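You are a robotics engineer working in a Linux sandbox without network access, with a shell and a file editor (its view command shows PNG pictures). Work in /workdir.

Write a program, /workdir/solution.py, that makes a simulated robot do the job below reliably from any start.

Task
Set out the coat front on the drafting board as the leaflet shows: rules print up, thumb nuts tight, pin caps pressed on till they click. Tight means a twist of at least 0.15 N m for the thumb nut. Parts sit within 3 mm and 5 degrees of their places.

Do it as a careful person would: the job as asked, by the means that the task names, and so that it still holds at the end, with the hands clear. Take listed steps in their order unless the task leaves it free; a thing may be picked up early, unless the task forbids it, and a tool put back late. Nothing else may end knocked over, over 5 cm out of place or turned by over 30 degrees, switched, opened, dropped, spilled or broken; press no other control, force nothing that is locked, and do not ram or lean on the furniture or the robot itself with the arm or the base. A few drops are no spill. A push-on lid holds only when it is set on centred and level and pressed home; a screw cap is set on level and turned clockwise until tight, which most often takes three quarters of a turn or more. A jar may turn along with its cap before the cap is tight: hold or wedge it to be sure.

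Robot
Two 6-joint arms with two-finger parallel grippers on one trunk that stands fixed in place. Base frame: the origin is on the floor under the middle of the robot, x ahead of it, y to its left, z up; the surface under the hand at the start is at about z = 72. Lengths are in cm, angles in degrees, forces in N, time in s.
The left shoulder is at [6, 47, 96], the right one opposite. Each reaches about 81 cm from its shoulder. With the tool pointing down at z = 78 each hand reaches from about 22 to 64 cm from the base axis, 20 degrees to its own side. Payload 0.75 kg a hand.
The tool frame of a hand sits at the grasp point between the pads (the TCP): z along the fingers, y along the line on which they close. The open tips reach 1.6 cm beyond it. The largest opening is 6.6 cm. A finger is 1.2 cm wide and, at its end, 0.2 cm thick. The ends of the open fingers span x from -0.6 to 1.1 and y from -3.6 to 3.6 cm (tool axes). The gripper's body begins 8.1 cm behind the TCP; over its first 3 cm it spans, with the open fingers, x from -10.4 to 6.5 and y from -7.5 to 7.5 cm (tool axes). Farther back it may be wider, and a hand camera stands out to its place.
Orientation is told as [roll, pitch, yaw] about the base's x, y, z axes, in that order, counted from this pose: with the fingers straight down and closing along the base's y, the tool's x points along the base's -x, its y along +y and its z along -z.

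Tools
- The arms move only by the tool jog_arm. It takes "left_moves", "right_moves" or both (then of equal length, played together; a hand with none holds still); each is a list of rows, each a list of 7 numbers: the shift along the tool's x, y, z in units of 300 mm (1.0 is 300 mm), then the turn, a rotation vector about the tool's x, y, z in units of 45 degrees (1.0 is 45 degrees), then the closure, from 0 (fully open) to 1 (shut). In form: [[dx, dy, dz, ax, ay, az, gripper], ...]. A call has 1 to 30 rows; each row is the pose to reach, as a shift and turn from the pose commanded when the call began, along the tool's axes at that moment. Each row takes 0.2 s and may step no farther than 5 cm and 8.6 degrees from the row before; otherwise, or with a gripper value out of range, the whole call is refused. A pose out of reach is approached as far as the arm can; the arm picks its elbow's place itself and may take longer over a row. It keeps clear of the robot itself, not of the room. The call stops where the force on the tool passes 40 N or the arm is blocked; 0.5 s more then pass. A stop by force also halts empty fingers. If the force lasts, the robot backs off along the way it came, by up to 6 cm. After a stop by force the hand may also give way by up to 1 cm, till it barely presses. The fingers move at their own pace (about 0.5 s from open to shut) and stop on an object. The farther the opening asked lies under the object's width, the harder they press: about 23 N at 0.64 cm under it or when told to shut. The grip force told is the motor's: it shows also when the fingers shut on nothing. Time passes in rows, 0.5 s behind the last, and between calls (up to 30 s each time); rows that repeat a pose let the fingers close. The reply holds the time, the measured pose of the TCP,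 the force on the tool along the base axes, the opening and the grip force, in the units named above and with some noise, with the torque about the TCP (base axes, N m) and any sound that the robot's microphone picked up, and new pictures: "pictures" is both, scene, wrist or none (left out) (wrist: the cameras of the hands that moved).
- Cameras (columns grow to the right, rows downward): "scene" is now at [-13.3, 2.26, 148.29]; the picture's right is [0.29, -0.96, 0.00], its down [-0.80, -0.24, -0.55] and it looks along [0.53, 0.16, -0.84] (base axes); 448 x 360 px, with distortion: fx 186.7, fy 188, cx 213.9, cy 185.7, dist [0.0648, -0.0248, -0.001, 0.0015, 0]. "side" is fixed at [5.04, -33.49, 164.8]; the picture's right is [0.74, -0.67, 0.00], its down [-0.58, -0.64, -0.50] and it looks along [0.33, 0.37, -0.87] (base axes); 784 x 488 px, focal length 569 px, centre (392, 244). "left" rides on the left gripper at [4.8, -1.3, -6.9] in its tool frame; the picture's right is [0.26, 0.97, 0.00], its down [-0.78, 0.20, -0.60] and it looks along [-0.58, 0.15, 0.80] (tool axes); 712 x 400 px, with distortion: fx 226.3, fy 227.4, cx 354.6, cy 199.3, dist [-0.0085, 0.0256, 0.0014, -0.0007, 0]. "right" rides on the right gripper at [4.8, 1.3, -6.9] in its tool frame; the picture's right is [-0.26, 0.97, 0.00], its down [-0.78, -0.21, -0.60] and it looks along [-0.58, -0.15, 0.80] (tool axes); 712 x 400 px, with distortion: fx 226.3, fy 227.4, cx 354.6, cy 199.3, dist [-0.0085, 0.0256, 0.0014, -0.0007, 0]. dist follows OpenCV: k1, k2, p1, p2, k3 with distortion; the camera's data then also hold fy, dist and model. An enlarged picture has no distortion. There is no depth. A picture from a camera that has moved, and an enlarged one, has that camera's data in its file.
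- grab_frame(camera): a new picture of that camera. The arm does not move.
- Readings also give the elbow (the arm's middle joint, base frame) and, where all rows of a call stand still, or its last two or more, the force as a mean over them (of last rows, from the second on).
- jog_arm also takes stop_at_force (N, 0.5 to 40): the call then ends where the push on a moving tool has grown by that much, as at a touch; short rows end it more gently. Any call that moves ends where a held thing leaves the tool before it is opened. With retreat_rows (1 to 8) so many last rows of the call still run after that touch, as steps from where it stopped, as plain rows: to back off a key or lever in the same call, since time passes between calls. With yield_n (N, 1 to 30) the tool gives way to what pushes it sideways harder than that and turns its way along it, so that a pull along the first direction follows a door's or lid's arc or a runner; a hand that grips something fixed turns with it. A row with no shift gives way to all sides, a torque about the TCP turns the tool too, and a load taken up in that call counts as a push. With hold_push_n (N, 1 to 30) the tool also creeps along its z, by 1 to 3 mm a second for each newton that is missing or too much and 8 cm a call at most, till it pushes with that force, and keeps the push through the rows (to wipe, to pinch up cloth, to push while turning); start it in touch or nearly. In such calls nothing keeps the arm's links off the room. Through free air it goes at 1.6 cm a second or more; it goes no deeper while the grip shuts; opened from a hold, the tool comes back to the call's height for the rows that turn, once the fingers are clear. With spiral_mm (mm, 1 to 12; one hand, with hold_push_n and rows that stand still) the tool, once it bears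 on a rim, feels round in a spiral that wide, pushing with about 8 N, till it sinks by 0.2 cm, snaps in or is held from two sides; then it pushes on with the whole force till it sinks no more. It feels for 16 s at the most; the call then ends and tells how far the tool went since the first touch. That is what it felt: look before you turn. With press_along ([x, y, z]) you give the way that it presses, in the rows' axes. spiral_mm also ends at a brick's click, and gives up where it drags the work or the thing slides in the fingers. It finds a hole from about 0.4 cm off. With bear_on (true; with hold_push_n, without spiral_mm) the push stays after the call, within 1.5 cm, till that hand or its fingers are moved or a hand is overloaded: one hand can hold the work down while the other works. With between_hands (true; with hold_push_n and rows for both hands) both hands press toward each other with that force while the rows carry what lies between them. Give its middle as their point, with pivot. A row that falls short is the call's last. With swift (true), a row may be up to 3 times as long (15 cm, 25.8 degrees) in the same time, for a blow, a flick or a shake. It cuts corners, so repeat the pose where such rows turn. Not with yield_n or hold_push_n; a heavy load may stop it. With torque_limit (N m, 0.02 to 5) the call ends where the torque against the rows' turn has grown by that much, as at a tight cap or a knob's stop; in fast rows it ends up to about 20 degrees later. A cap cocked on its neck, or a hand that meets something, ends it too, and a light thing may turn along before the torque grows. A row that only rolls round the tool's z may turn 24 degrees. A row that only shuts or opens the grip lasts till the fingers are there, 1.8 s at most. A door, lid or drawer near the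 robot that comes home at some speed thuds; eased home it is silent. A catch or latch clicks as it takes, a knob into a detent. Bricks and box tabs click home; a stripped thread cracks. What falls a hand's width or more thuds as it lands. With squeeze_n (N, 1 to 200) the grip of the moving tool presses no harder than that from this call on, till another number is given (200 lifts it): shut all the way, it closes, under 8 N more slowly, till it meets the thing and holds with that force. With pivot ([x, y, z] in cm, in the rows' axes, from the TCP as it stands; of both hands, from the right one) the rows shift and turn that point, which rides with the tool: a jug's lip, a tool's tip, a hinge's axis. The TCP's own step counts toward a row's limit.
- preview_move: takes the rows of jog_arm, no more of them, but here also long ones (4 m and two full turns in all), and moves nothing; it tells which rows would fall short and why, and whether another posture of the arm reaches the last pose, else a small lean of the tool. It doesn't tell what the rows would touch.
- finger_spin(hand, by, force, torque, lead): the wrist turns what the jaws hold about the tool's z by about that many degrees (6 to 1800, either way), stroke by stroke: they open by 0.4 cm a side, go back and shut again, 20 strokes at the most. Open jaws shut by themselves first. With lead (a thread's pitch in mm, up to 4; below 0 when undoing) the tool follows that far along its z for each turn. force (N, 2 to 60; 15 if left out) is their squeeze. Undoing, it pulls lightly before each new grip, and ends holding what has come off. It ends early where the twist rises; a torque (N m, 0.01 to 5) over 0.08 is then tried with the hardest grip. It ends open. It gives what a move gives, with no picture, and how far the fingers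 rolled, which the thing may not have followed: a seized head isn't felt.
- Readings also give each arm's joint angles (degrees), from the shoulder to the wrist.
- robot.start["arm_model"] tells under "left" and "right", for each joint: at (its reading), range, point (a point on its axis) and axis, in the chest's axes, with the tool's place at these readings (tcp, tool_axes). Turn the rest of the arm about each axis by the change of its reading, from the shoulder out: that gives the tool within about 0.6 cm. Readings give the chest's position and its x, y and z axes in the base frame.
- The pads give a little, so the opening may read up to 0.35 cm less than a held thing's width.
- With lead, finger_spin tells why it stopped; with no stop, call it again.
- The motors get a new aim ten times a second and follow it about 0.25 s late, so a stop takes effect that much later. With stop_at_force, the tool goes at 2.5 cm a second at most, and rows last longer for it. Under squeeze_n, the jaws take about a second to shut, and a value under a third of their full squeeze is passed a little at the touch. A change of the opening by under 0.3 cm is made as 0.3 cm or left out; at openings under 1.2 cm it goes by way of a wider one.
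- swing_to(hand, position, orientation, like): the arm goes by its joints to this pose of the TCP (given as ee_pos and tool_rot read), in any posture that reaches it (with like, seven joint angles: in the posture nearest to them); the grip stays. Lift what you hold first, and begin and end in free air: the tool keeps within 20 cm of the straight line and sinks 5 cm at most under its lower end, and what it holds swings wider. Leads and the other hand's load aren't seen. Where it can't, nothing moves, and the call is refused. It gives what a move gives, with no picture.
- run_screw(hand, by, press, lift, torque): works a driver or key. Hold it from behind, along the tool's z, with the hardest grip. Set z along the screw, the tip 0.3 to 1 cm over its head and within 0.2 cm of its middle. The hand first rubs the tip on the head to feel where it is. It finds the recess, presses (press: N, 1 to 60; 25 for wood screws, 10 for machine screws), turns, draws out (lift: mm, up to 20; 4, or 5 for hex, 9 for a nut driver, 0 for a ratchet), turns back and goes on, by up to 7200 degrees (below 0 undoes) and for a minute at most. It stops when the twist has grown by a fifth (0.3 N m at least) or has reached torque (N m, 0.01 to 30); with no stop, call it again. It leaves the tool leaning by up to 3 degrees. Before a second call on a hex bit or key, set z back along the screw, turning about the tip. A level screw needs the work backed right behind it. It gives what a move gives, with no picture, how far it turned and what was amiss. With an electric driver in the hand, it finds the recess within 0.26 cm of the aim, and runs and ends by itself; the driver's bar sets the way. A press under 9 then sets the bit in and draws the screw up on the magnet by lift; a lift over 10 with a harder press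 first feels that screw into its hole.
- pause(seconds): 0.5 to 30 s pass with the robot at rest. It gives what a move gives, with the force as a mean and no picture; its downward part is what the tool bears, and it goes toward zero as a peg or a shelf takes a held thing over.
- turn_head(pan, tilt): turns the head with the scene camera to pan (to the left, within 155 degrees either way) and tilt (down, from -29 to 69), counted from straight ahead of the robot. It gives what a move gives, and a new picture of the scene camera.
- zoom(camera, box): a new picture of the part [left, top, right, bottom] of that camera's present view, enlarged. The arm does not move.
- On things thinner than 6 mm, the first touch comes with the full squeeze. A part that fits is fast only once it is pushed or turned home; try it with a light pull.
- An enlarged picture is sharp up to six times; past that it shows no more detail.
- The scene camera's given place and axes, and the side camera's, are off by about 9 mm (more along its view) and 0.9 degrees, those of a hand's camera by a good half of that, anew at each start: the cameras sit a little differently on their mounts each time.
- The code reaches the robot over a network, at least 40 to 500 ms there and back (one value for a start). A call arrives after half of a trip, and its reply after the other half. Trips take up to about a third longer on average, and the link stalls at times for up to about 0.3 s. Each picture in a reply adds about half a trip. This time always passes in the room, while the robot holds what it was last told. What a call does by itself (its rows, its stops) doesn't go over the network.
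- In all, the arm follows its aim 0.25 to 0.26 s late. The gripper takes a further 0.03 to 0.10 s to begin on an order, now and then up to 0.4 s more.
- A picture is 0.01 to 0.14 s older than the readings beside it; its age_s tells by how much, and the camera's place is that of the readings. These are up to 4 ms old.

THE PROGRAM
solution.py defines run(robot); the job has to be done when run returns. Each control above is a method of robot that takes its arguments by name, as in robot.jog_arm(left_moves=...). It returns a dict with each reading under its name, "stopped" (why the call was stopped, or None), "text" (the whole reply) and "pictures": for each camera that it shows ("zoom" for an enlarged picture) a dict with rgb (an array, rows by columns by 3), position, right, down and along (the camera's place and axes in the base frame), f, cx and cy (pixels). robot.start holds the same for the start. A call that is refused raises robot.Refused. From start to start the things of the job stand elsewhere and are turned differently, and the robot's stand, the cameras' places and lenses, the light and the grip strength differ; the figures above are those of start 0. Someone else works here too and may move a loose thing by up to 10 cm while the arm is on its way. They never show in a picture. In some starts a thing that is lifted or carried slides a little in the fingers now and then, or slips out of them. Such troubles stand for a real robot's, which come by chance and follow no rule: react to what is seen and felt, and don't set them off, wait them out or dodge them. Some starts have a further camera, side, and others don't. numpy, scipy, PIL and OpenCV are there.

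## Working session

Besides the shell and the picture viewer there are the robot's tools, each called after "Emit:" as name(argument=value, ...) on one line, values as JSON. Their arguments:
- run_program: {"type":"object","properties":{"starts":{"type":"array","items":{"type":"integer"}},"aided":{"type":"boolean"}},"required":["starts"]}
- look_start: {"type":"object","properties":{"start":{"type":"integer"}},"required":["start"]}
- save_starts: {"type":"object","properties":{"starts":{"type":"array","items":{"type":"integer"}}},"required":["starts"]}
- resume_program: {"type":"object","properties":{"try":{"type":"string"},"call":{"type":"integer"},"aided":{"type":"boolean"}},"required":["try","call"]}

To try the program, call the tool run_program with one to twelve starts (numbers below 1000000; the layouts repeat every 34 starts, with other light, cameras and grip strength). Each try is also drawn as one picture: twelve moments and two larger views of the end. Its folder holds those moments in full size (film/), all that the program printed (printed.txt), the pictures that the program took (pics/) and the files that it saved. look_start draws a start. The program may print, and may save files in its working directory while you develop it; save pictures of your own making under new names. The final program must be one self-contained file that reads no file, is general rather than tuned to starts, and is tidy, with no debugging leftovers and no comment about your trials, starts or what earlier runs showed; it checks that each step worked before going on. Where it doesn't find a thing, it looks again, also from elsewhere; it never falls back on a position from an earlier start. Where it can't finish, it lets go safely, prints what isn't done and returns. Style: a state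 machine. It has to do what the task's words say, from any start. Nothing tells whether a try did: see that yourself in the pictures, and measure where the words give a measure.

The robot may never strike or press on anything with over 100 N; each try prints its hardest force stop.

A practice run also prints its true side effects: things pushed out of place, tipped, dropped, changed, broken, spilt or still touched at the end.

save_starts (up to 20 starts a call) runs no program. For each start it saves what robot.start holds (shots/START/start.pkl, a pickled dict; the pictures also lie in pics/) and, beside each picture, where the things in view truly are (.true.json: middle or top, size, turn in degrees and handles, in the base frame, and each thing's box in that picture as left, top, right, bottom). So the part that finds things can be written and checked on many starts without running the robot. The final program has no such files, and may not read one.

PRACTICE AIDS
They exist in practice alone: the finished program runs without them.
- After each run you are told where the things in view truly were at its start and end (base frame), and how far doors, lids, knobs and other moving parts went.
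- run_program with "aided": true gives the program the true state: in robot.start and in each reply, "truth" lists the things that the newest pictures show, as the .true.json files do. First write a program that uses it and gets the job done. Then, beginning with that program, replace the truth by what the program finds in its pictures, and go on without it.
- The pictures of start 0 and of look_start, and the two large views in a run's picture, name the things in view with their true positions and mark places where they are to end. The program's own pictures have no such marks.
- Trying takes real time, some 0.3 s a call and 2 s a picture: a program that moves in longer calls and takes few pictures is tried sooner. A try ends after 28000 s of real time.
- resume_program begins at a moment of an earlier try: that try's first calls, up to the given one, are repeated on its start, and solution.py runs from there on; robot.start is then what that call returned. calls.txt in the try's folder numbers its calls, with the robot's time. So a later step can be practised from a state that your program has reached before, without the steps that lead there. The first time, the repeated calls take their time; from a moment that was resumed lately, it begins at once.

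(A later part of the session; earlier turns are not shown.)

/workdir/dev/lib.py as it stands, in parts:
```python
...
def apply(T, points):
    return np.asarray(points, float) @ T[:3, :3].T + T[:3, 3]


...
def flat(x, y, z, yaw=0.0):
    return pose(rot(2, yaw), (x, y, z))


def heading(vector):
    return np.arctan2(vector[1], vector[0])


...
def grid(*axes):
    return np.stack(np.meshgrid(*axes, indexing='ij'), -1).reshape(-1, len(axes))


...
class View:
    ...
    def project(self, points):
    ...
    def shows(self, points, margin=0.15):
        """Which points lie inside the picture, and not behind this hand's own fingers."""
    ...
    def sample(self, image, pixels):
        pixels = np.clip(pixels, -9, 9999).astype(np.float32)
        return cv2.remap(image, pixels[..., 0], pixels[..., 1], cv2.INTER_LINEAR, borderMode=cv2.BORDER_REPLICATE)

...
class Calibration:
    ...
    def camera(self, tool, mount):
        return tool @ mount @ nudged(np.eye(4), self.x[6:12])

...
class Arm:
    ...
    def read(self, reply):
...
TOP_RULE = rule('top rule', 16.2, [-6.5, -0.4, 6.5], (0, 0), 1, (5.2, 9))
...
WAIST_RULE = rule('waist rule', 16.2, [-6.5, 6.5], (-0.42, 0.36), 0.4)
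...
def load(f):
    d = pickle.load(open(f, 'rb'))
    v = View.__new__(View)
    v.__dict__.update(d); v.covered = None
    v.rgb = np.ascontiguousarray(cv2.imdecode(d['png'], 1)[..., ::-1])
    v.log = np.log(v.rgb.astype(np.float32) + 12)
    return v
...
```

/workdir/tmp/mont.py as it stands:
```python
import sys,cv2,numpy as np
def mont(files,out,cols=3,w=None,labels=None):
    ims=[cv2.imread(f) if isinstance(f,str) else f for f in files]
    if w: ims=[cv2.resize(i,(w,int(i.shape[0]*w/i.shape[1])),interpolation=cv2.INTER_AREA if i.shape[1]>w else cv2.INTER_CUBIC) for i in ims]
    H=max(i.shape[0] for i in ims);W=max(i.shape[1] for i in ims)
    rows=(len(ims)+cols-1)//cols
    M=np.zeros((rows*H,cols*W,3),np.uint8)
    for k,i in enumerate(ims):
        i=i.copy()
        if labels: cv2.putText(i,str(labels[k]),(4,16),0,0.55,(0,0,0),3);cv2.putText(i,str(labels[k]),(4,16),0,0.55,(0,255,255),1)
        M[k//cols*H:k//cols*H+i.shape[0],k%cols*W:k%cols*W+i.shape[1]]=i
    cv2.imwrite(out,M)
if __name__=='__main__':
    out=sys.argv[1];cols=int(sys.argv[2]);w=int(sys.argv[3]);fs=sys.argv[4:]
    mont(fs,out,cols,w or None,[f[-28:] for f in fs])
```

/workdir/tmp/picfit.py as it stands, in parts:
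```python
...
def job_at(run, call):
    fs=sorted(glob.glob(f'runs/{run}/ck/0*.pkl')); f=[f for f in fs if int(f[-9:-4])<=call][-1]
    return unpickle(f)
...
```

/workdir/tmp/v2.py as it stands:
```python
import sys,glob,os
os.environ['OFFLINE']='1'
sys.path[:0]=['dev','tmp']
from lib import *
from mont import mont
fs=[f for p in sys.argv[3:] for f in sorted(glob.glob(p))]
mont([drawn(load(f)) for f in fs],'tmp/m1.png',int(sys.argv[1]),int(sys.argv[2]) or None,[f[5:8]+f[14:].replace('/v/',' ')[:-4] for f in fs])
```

Emit:
run_program(starts=[58,60,62,64])

```text
start 58: the program ran to its end; ended at 3070 s after 1607 calls; force stops 0; side effects: none; picture: runs/047_start58/film.png
truly, at the start (base frame, cm): drafting board middle [44.4, 20.6, 74.2], turned -88.0 degrees; long drafting rule middle [46.0, 61.4, 73.8], turned -10.0 degrees; long drafting rule middle [45.1, 56.3, 73.8], turned -10.0 degrees; top line rule middle [43.3, 46.0, 73.8], turned -10.0 degrees; chest line rule middle [51.0, -6.0, 73.8], turned 0.0 degrees; waist line rule middle [51.0, -1.0, 73.8], turned 0.0 degrees; pocket line rule middle [51.0, -11.0, 73.8], turned 0.0 degrees; lapel rule middle [44.2, 51.1, 73.8], turned -10.0 degrees; armhole template middle [51.6, -18.1, 73.8], turned 0.0 degrees; button peg middle [29.3, -5.2, 74.3], turned -67.0 degrees; button peg middle [30.3, -0.4, 74.3], turned 101.0 degrees; thumb nut middle [39.5, -1.5, 73.5], turned 90.0 degrees; thumb nut middle [39.5, -7.5, 73.5], turned 90.0 degrees; thumb nut middle [39.5, -13.5, 73.5], turned 90.0 degrees; thumb nut middle [41.1, -19.9, 73.5], turned 122.0 degrees; pin cap middle [35.2, 0.5, 73.6], turned -4.0 degrees
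truly, at the end (base frame, cm): drafting board middle [44.3, 20.7, 74.2], turned -88.0 degrees; long drafting rule middle [37.8, 19.9, 74.2], turned -89.0 degrees; long drafting rule middle [50.8, 20.3, 74.2], turned -89.0 degrees; top line rule middle [44.6, 7.1, 74.7], turned 1.0 degrees; chest line rule middle [44.3, 18.5, 74.7], turned 2.0 degrees; waist line rule middle [44.1, 27.8, 74.7], turned -179.0 degrees; pocket line rule middle [44.0, 33.1, 74.7], turned -178.0 degrees; lapel rule middle [41.0, 17.5, 75.2], turned 108.0 degrees; armhole template middle [49.5, 13.0, 75.2], turned -88.0 degrees; button peg middle [34.2, 29.2, 74.3], turned -131.0 degrees; button peg middle [34.4, 22.9, 74.3], turned 152.0 degrees; thumb nut middle [51.1, 7.4, 76.2], turned 146.0 degrees; thumb nut middle [38.1, 7.0, 75.7], turned -175.0 degrees; thumb nut middle [50.4, 33.3, 75.7], turned 104.0 degrees; thumb nut middle [37.4, 33.0, 75.7], turned 108.0 degrees; pin cap middle [44.2, 7.2, 76.4], turned 99.0 degrees
The coat front is set out.

start 60: the program ran to its end; ended at 2716 s after 1432 calls; force stops 0; side effects: none; picture: runs/047_start60/film.png
truly, at the start (base frame, cm): drafting board middle [40.2, 21.7, 74.2], turned -97.0 degrees; long drafting rule middle [44.8, 61.2, 73.8], turned 1.0 degrees; long drafting rule middle [44.9, 56.0, 73.8], turned 1.0 degrees; top line rule middle [45.1, 45.6, 73.8], turned 1.0 degrees; chest line rule middle [51.0, -6.0, 73.8], turned 0.0 degrees; waist line rule middle [51.0, -1.0, 73.8], turned 0.0 degrees; pocket line rule middle [51.0, -11.0, 73.8], turned 0.0 degrees; lapel rule middle [45.0, 50.8, 73.8], turned 1.0 degrees; armhole template middle [51.6, -18.1, 73.8], turned 0.0 degrees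; button peg middle [28.3, -5.6, 74.3], turned -166.0 degrees; button peg middle [32.2, -30.6, 72.8], turned 23.0 degrees; thumb nut middle [39.5, -1.5, 73.5], turned 90.0 degrees; thumb nut middle [39.5, -7.5, 73.5], turned 90.0 degrees; thumb nut middle [39.5, -13.5, 73.5], turned 90.0 degrees; thumb nut middle [39.5, -19.5, 73.5], turned 90.0 degrees; pin cap middle [34.8, -0.9, 73.6], turned 90.0 degrees
truly, at the end (base frame, cm): drafting board middle [40.2, 21.7, 74.2], turned -97.0 degrees; long drafting rule middle [33.8, 22.0, 74.2], turned -97.0 degrees; long drafting rule middle [46.7, 20.4, 74.2], turned -97.0 degrees; top line rule middle [38.5, 8.2, 74.7], turned -8.0 degrees; chest line rule middle [40.0, 19.6, 74.7], turned 173.0 degrees; waist line rule middle [41.2, 28.7, 74.7], turned 173.0 degrees; pocket line rule middle [41.9, 34.0, 74.7], turned 172.0 degrees; lapel rule middle [36.4, 19.0, 75.2], turned -81.0 degrees; armhole template middle [44.2, 13.3, 75.2], turned -97.0 degrees; button peg middle [30.8, 25.4, 74.3], turned -173.0 degrees; button peg middle [31.7, 31.6, 74.3], turned 24.0 degrees; thumb nut middle [45.0, 7.4, 76.2], turned 154.0 degrees; thumb nut middle [32.1, 9.1, 75.7], turned 118.0 degrees; thumb nut middle [48.3, 33.2, 75.7], turned -53.0 degrees; thumb nut middle [35.4, 34.9, 75.7], turned -67.0 degrees; pin cap middle [38.1, 8.3, 76.4], turned 146.0 degrees
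The coat front is set out.

start 62: the program ran to its end; ended at 3478 s after 1668 calls; force stops 0; side effects: none; picture: runs/047_start62/film.png
truly, at the start (base frame, cm): drafting board middle [42.8, 16.5, 74.2], turned -91.0 degrees; long drafting rule middle [44.1, 56.1, 73.8], turned 7.0 degrees; long drafting rule middle [44.7, 50.9, 73.8], turned 7.0 degrees; top line rule middle [46.0, 40.6, 73.8], turned 7.0 degrees; chest line rule middle [51.0, -11.0, 73.8], turned 0.0 degrees; waist line rule middle [51.0, -6.0, 73.8], turned 0.0 degrees; pocket line rule middle [51.0, -16.0, 73.8], turned 0.0 degrees; lapel rule middle [45.4, 45.8, 73.8], turned 7.0 degrees; armhole template middle [51.6, -23.1, 73.8], turned 0.0 degrees; button peg middle [30.3, -26.6, 74.3], turned -74.0 degrees; button peg middle [47.3, -31.4, 72.8], turned -177.0 degrees; thumb nut middle [39.5, -6.5, 73.5], turned 90.0 degrees; thumb nut middle [39.5, -12.5, 73.5], turned 90.0 degrees; thumb nut middle [40.9, -20.5, 73.5], turned 8.0 degrees; thumb nut middle [39.5, -24.5, 73.5], turned 90.0 degrees; pin cap middle [34.8, -5.9, 73.6], turned 90.0 degrees
truly, at the end (base frame, cm): drafting board middle [42.7, 16.5, 74.2], turned -91.0 degrees; long drafting rule middle [36.2, 16.1, 74.2], turned -91.0 degrees; long drafting rule middle [49.2, 15.9, 74.2], turned -91.0 degrees; top line rule middle [42.6, 3.0, 74.7], turned -1.0 degrees; chest line rule middle [42.8, 14.4, 74.7], turned -1.0 degrees; waist line rule middle [42.9, 23.6, 74.7], turned -1.0 degrees; pocket line rule middle [43.0, 29.1, 74.7], turned -1.0 degrees; lapel rule middle [39.2, 13.4, 75.2], turned -74.0 degrees; armhole template middle [47.6, 8.7, 75.2], turned -91.0 degrees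; button peg middle [33.0, 19.2, 74.3], turned 7.0 degrees; button peg middle [33.1, 25.5, 74.3], turned -42.0 degrees; thumb nut middle [49.0, 2.9, 76.2], turned 106.0 degrees; thumb nut middle [36.0, 3.1, 75.7], turned 170.0 degrees; thumb nut middle [49.4, 28.9, 75.7], turned 32.0 degrees; thumb nut middle [36.4, 29.1, 75.7], turned 114.0 degrees; pin cap middle [42.1, 3.0, 76.4], turned 99.0 degrees
The coat front is set out.

start 64: the program ran to its end; ended at 363 s after 164 calls; force stops 0; side effects: none; picture: runs/047_start64/film.png
truly, at the start (base frame, cm): drafting board middle [44.9, 20.4, 74.2], turned -90.0 degrees; long drafting rule middle [42.0, 60.2, 73.8], turned 10.0 degrees; long drafting rule middle [42.9, 55.1, 73.8], turned 10.0 degrees; top line rule middle [44.7, 44.9, 73.8], turned 10.0 degrees; chest line rule middle [51.0, -6.0, 73.8], turned 0.0 degrees; waist line rule middle [51.0, -1.0, 73.8], turned 0.0 degrees; pocket line rule middle [51.0, -11.0, 73.8], turned 0.0 degrees; lapel rule middle [43.8, 50.0, 73.8], turned 10.0 degrees; armhole template middle [51.6, -18.1, 73.8], turned 0.0 degrees; button peg middle [48.3, -23.0, 73.5], turned 89.0 degrees; button peg middle [28.7, -1.5, 73.6], turned -81.0 degrees; thumb nut middle [39.5, -1.5, 73.5], turned 90.0 degrees; thumb nut middle [39.5, -7.5, 73.5], turned 90.0 degrees; thumb nut middle [39.5, -13.5, 73.5], turned 90.0 degrees; thumb nut middle [39.5, -19.5, 73.5], turned 90.0 degrees; pin cap middle [35.8, -1.5, 73.6], turned 121.0 degrees
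truly, at the end (base frame, cm): drafting board middle [44.9, 20.4, 74.2], turned -90.0 degrees; long drafting rule middle [38.4, 19.8, 74.2], turned -90.0 degrees; long drafting rule middle [51.4, 19.8, 74.2], turned -90.0 degrees; top line rule middle [43.7, 39.2, 72.2], turned 6.0 degrees; chest line rule middle [51.0, -6.0, 73.8], turned 0.0 degrees; waist line rule middle [51.0, -1.0, 73.8], turned 0.0 degrees; pocket line rule middle [51.0, -11.0, 73.8], turned 0.0 degrees; lapel rule middle [43.8, 50.0, 73.8], turned 10.0 degrees; armhole template middle [51.6, -18.1, 73.8], turned 0.0 degrees; button peg middle [48.3, -23.0, 73.5], turned 89.0 degrees; button peg middle [28.7, -1.5, 73.6], turned -81.0 degrees; thumb nut middle [39.5, -1.5, 73.5], turned 90.0 degrees; thumb nut middle [39.5, -7.5, 73.5], turned 90.0 degrees; thumb nut middle [39.5, -13.5, 73.5], turned 90.0 degrees; thumb nut middle [39.5, -19.5, 73.5], turned 90.0 degrees; pin cap middle [35.8, -1.5, 73.6], turned 121.0 degrees
Not done: 1 x top rule, 1 x chest rule, 1 x waist rule, 1 x pocket rule, 1 x lapel rule, 1 x armhole template, 4 x thumb nut, 5 x pin cap, 2 x button peg
```

```bash
cd /workdir; for s in 58 60 62; do echo "#### $s"; ./lg 047_start$s "FAKE|SETBACK|MISHAP|CRASH|UNCOVER|TOUCH" 200 | grep -v "SET_DOWN.*PLAN" | cut -c1-110; done; echo "#### 64"; tail -45 runs/047_start64/out.txt | cut -c1-150
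```

```text
#### 58
!! SETBACK in LOCATE long rule -> CHOOSE
  TOUCH top rule (13.5, -6.5) 0.04
!! SETBACK in PICK waist rule -> LOCATE
  TOUCH pocket rule (-12.5, -6.5) -0.01
  TOUCH pocket rule (-12.5, 6.5) 0.08
FAKE doubt
FAKE doubt
!! SETBACK in CHECK top rule -> CHOOSE
== UNCOVER call 478 t 939.9
!! SETBACK in UNCOVER top rule -> CHOOSE
== UNCOVER call 501 t 983.8
!! SETBACK in UNCOVER top rule -> CHOOSE
FAKE repick
  TOUCH top rule (13.5, -6.5) 0.06
  TOUCH armhole template (13.5, 6.5) 0.01
#### 60
!! SETBACK in LOCATE long rule -> CHOOSE
  TOUCH top rule (13.5, -6.5) 0.02
!! SETBACK in PICK waist rule -> LOCATE
!! SETBACK in LOCATE pocket rule -> CHOOSE
  TOUCH pocket rule (-12.5, -6.5) 0.01
  TOUCH pocket rule (-12.5, 6.5) 0.02
!! SETBACK in PICK lapel rule -> LOCATE
  TOUCH armhole template (13.5, 6.5) 0.01
FAKE lay down True
!! SETBACK in SET_DOWN button peg -> LOCATE
FAKE shallow
#### 62
  TOUCH long rule (13.5, -6.5) 0.04
  TOUCH top rule (13.5, -6.5) 0.01
!! SETBACK in PICK waist rule -> PLAN
  TOUCH pocket rule (-12.5, -6.5) 0.07
  TOUCH pocket rule (-12.5, 6.5) 0.02
FAKE doubt
FAKE doubt
!! SETBACK in CHECK waist rule -> CHOOSE
== UNCOVER call 439 t 940.6
!! SETBACK in UNCOVER waist rule -> CHOOSE
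FAKE repick
  TOUCH armhole template (13.5, 6.5) 0.09
!! SETBACK in PICK thumb nut -> LOCATE
FAKE lay down False
FAKE lay down False
!! SETBACK in SET_DOWN button peg -> LOCATE
FAKE shallow
!! SETBACK in PLAN button peg -> LOCATE
!! SETBACK in SET_DOWN button peg -> LOCATE
#### 64
  bears out long rule 100 0.99 [-0.88 -0.96  1.74 -0.23 -0.01 -0.15]
== checkpoint call 142 t 313.7 CHOOSE 1 long rule
== CHECK call 142 t 313.7
41 long rule refit 0.97 1.00 [ 0.4  -0.74 -0.42  0.06 -0.   -0.02]
CHECK long rule 0.97 [ 0.45 -0.74 -0.29  0.43 -0.74 -0.34  0.4  -0.74 -0.44  0.36 -0.74 -0.55]
== checkpoint call 143 t 315.4 CHOOSE 2 long rule
== LOCATE call 143 t 315.4
42 top rule locate 0.98 1.00 [46.02 45.61 73.51] [ 0.01 -0.42 -0.89 -0.01  0.04  0.02]
== checkpoint call 144 t 320.8 PLAN 2 top rule
plan left final [13.5  0.   0.5] tilts [0, 0] hold [-2.72  0.    1.55] sweep 0 [0.34 0.21 0.14 0.  ]
== PICK call 144 t 320.8
43 top rule refit 0.98 1.00 [-0.01  0.7   0.37 -0.03  0.14  0.08]
    r 0.67 [0.15 0.26 7.6 ] [-7.6  0.5  3.7]
    r 0.34 [-0.11  0.41  3.34] [-7.3  1.   3.2]
    r 0.01 [-1.2  -0.09 -0.17] [1.8 1.2 3.3]
    r 0.00 [-1.45 -0.15 -0.38] [-7.5 -1.   4.3]
  down [-1.45 -0.15 -0.38 -0.07  0.22 -0.24] [-7.5 -1.   4.3]
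  shut [-0.9   0.7   0.44  0.14  0.24 -0.03] [-8.   0.   3.6] 1.89 25.8
== CARRY call 152 t 332.0
!! MISHAP <run_path>.Slip: stopped in row 7 (left hand): the held thing left the tool; the commanded pose is now the measured one
!! SETBACK in CARRY top rule -> RECOVER
== RECOVER call 153 t 334.4
== INSPECT call 156 t 337.7
44 inspect
  bears out long rule 101 0.99 [-0.86 -1.03  1.57 -0.24 -0.01 -0.22]
  bears out long rule 158 1.00 [-0.57  0.98 -5.31  0.81  0.02 -0.18]
== checkpoint call 158 t 341.1 CHOOSE 2 top rule
== checkpoint call 158 t 341.1 SEARCH 2 top rule
45 search [46.11 34.87 74.  ] ['top rule']
  scan top rule 0.98 1.00 [45.16 40.01 72.24]
== checkpoint call 159 t 346.3 CHOOSE 2 top rule
== LOCATE call 159 t 346.3
46 top rule locate 0.98 0.96 [45.12 39.99 71.97] [-0.3  -0.13 -0.25 -0.    0.01  0.07]
== checkpoint call 160 t 348.8 PLAN 2 top rule
!! SETBACK in PLAN top rule -> LOCATE
== LOCATE call 160 t 348.8
47 top rule locate 0.98 1.00 [45.12 40.   71.98] [-0.02  0.06  0.18  0.   -0.02  0.01]
== checkpoint call 161 t 352.6 PLAN 2 top rule
!! SETBACK in PLAN top rule -> LOCATE
== LOCATE call 161 t 352.6
48 top rule locate 0.98 1.00 [45.13 40.   71.99] [ 0.08  0.01  0.03 -0.    0.   -0.02]
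== checkpoint call 162 t 355.6 PLAN 2 top rule
!! SETBACK in PLAN top rule -> LOCATE
== FINISH call 162 t 355.6
== REPORT call 164 t 362.8
```

View /workdir/runs/047_start64/film.png

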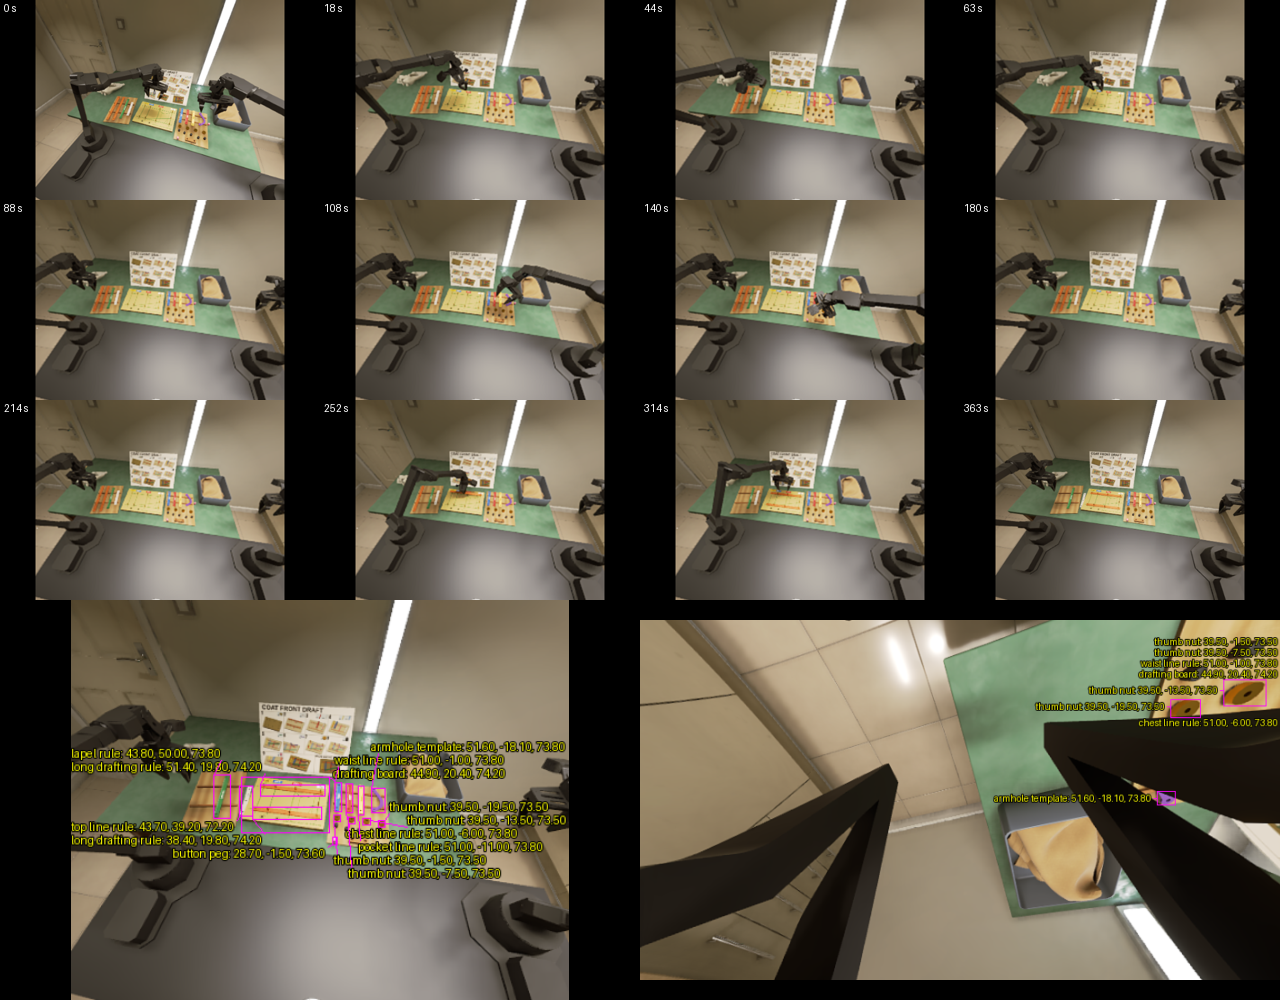

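```bash
cd /workdir && ls runs/042_start52/v | tail -4; python3 tmp/v2.py 2 900 runs/047_start64/v/004[568]_* $(ls runs/042_start52/v/*locate* | tail -1); ./lg 042_start52 "MISHAP|scan chest|chest rule locate|^plan" 12 | cut -c1-150; ./lg 047_start62 "peg|^plan" 40 | grep -A12 "FAKE shallow" | cut -c1-150;  sed -n '/FAKE lay down/,$p' runs/047_start62/out.txt | grep -E "FAKE|^plan|SETBACK|locate|shut|INSERT" | cut -c1-150
```

```text
0066_search.pkl
0067_locate.pkl
0068_locate.pkl
0069_locate.pkl
  scan chest rule 0.98 1.00 [ 51.17 -15.07  73.57]
plan left final [0.5 6.5 0. ] tilts [5, 5] hold [-1.34  0.    1.57] sweep 0 [1.14 0.55 0.58 0.  ]
plan left final [ 0.5 -6.5  0. ] tilts [5, 5] hold [-1.34  0.    1.57] sweep 0 [1.13 0.55 0.58 0.  ]
plan left final [13.5  0.   0.5] tilts [0, 0] hold [-2.72  0.    1.55] sweep 0 [0.57 0.26 0.32 0.  ]
55 chest rule locate 0.86 1.00 [ 51.06 -15.13  73.61] [-0.94 -0.54  2.89 -0.   -1.87 -0.37]
plan right transfer [ 9.   -2.52  0.5 ] tilts [7, 5] hold [-1.85  0.    1.62] sweep 0 [3.75 0.16 0.34 3.26]
!! MISHAP <run_path>.Slip: stopped in row 8 (right hand): the held thing left the tool; the commanded pose is now the measured one
  scan chest rule 0.98 1.00 [45.58 -5.96 72.09]
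67 chest rule locate 0.98 1.00 [45.54 -5.91 71.85] [-0.2   0.48  0.04 -0.02 -0.71 -0.06]
68 chest rule locate 0.98 1.00 [45.54 -5.92 71.85] [ 0.03 -0.04 -0.01 -0.02 -0.71 -0.02]
69 chest rule locate 0.98 1.00 [45.54 -5.91 71.84] [ 0.04  0.08 -0.11 -0.02 -0.68 -0.  ]
FAKE lay down False
  shut [-0.73 -1.49 -0.2  -0.28 -0.01 -0.1 ] [2.9 3.8 4. ] 1.43 33.3
!! SETBACK in SET_DOWN button peg -> PLAN
FAKE lay down False
  shut [ 0.64  1.15 -0.11  0.33  0.17  0.15] [-5.3  3.5  3.2] 1.43 33.1
!! SETBACK in SET_DOWN button peg -> LOCATE
227 button peg locate 0.90 1.00 [44.99 18.11 74.73] [ 0.2   0.35 -0.73 39.61 66.78 -0.21]
plan left final [-2.5 -9.8 -1.2] tilts [45, 45] hold [-1.04  0.    3.61] sweep 0 [21.46 10.93 10.53  0.  ]
FAKE shallow
  shut [-0.13  0.27 -0.5  -0.04  0.1   0.15] [2.3 0.  3.6] 1.43 32.5
== checkpoint call 1538 t 3253.2 INSERT 17 button peg
  INSERT button peg 0 False shift 0 off 0.11 height 0.08 of 0.22 [0.08]
  INSERT button peg 1 False shift 0 off 0.11 height 0.05 of 0.22 [0.05]
236 button peg locate 0.82 1.00 [ 49.36 -29.38  72.78] [-1.09 -0.74  4.87  2.26  2.05 -0.02]
!! SETBACK in PLAN button peg -> LOCATE
238 button peg locate 0.87 1.00 [ 49.36 -29.41  72.76] [-0.02 -0.24 -0.18 -0.44  1.66 -0.19]
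plan right transfer [ 10.82 -11.05   0.8 ] tilts [10, 10] hold [-1.29  0.    2.21] sweep 0 [17.45  0.32  0.42 16.71]
  shut [-1.08  0.03  0.42 -0.05 -0.29 -0.24] [ 9.8  2.1 -0.4] 1.43 33.0
!! SETBACK in SET_DOWN button peg -> LOCATE
242 button peg locate 0.96 1.00 [33.53  6.24 74.81] [ 0.13 -0.21  0.15 -6.   -8.55  0.03]
plan left transfer [-3.  -2.5  0. ] tilts [36, 55] hold [-0.83  0.    3.09] sweep 0 [11.99  3.2   5.17  3.62]
  shut [-0.14  0.12 -0.4   0.02 -0.04 -0.13] [-4.3  6.2  4.7] 1.43 33.1
!! SETBACK in SET_DOWN button peg -> PLAN
plan left final [-8.8 -9.8 -1.2] tilts [0, 0] hold [0.33 0.   3.35] sweep 0 [0.62 0.01 0.61 0.  ]
  shut [ 0.61 -0.71  0.1  -0.04 -0.14  0.17] [-6.   3.1  2. ] 1.46 33.0
== checkpoint call 1644 t 3438.2 INSERT 18 button peg
  INSERT button peg 0 True shift 0 off 0.09 height -0.22 of 0.22 [-0.22]
```

View /workdir/tmp/m1.png

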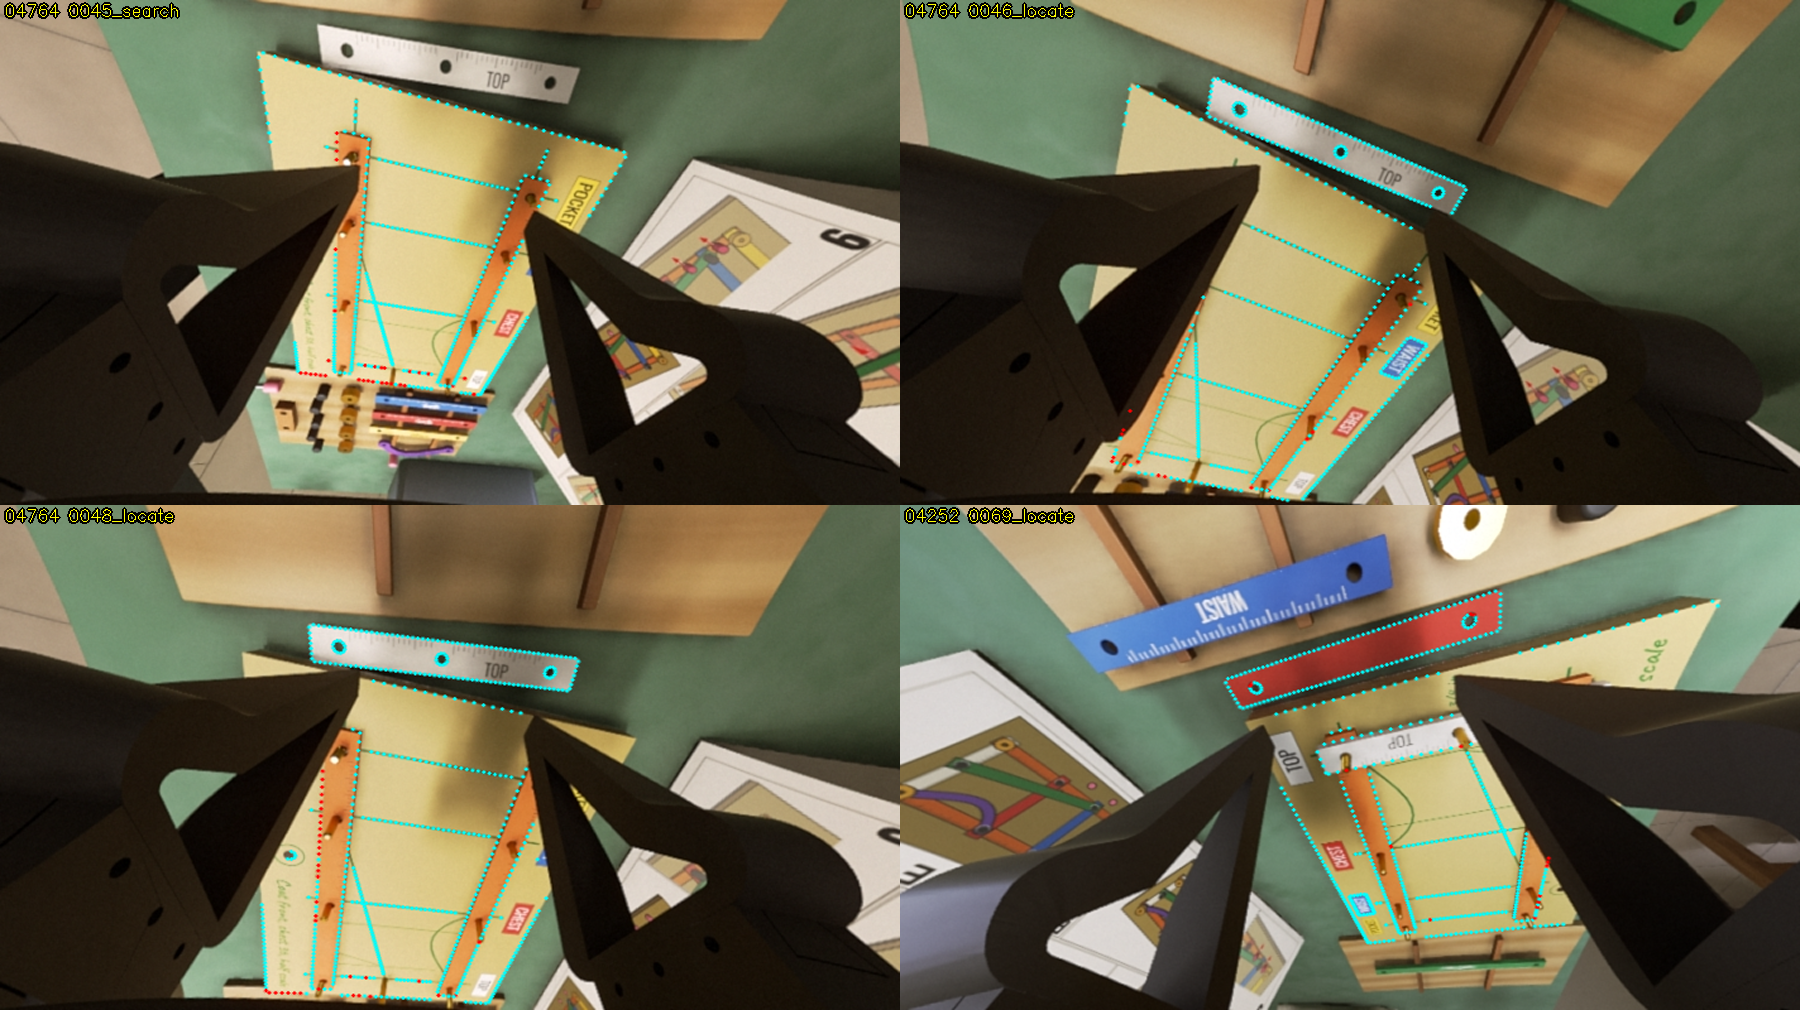

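```bash
cd /workdir && cat > tmp/tray1.py <<'EOF'
import sys; sys.path[:0]=['tmp']
from picfit import *
from mont import mont
ims=[];labs=[]
for run in sys.argv[1:]:
    job=job_at(run,int(open(f'runs/{run}/ck/index.txt').read().split('\n')[1].split()[0]))
    vs=[load(f) for f in sorted(glob.glob(f'runs/{run}/v/*search*'))[:4]]
    for shape,v in ((TOP_RULE,vs[0]),(WAIST_RULE,vs[min(1,len(vs)-1)] if len(vs)<4 else vs[2])):
        th=[t for t in job.things if t.shape is shape][0]
        T=th.T if th.T[0,0]>0 else th.T@flat(0,0,0,np.pi)
        S=12; st=np.arange(-26*S,26*S+1)/S
        pts=apply(flat(*T[:2,3],72.8,heading(T[:2,0])),grid(st,st,[0])).reshape(len(st),len(st),3)
        best=max(vs,key=lambda v:v.shows(apply(T,grid(np.arange(-15,15,3),np.arange(-8,8,2),[0]))).sum()-np.linalg.norm(v.camera[:3,3]-T[:3,3]))
        im=best.sample(best.rgb,best.project(pts))[...,::-1].copy()
        for k in range(-25,26,5):
            p=int((k+26)*S); cv2.line(im,(p,0),(p,8),(0,0,255),1); cv2.line(im,(0,p),(8,p),(0,0,255),1)
            cv2.putText(im,str(k),(p,20),0,.4,(255,255,255)); cv2.putText(im,str(k),(10,p),0,.4,(255,255,255))
        ims.append(im); labs.append(run)
mont(ims,'tmp/m1.png',3,None,labs)
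EOF
python3 tmp/tray1.py 047_start64 047_start62 042_start52
```

```text
(no output)
```

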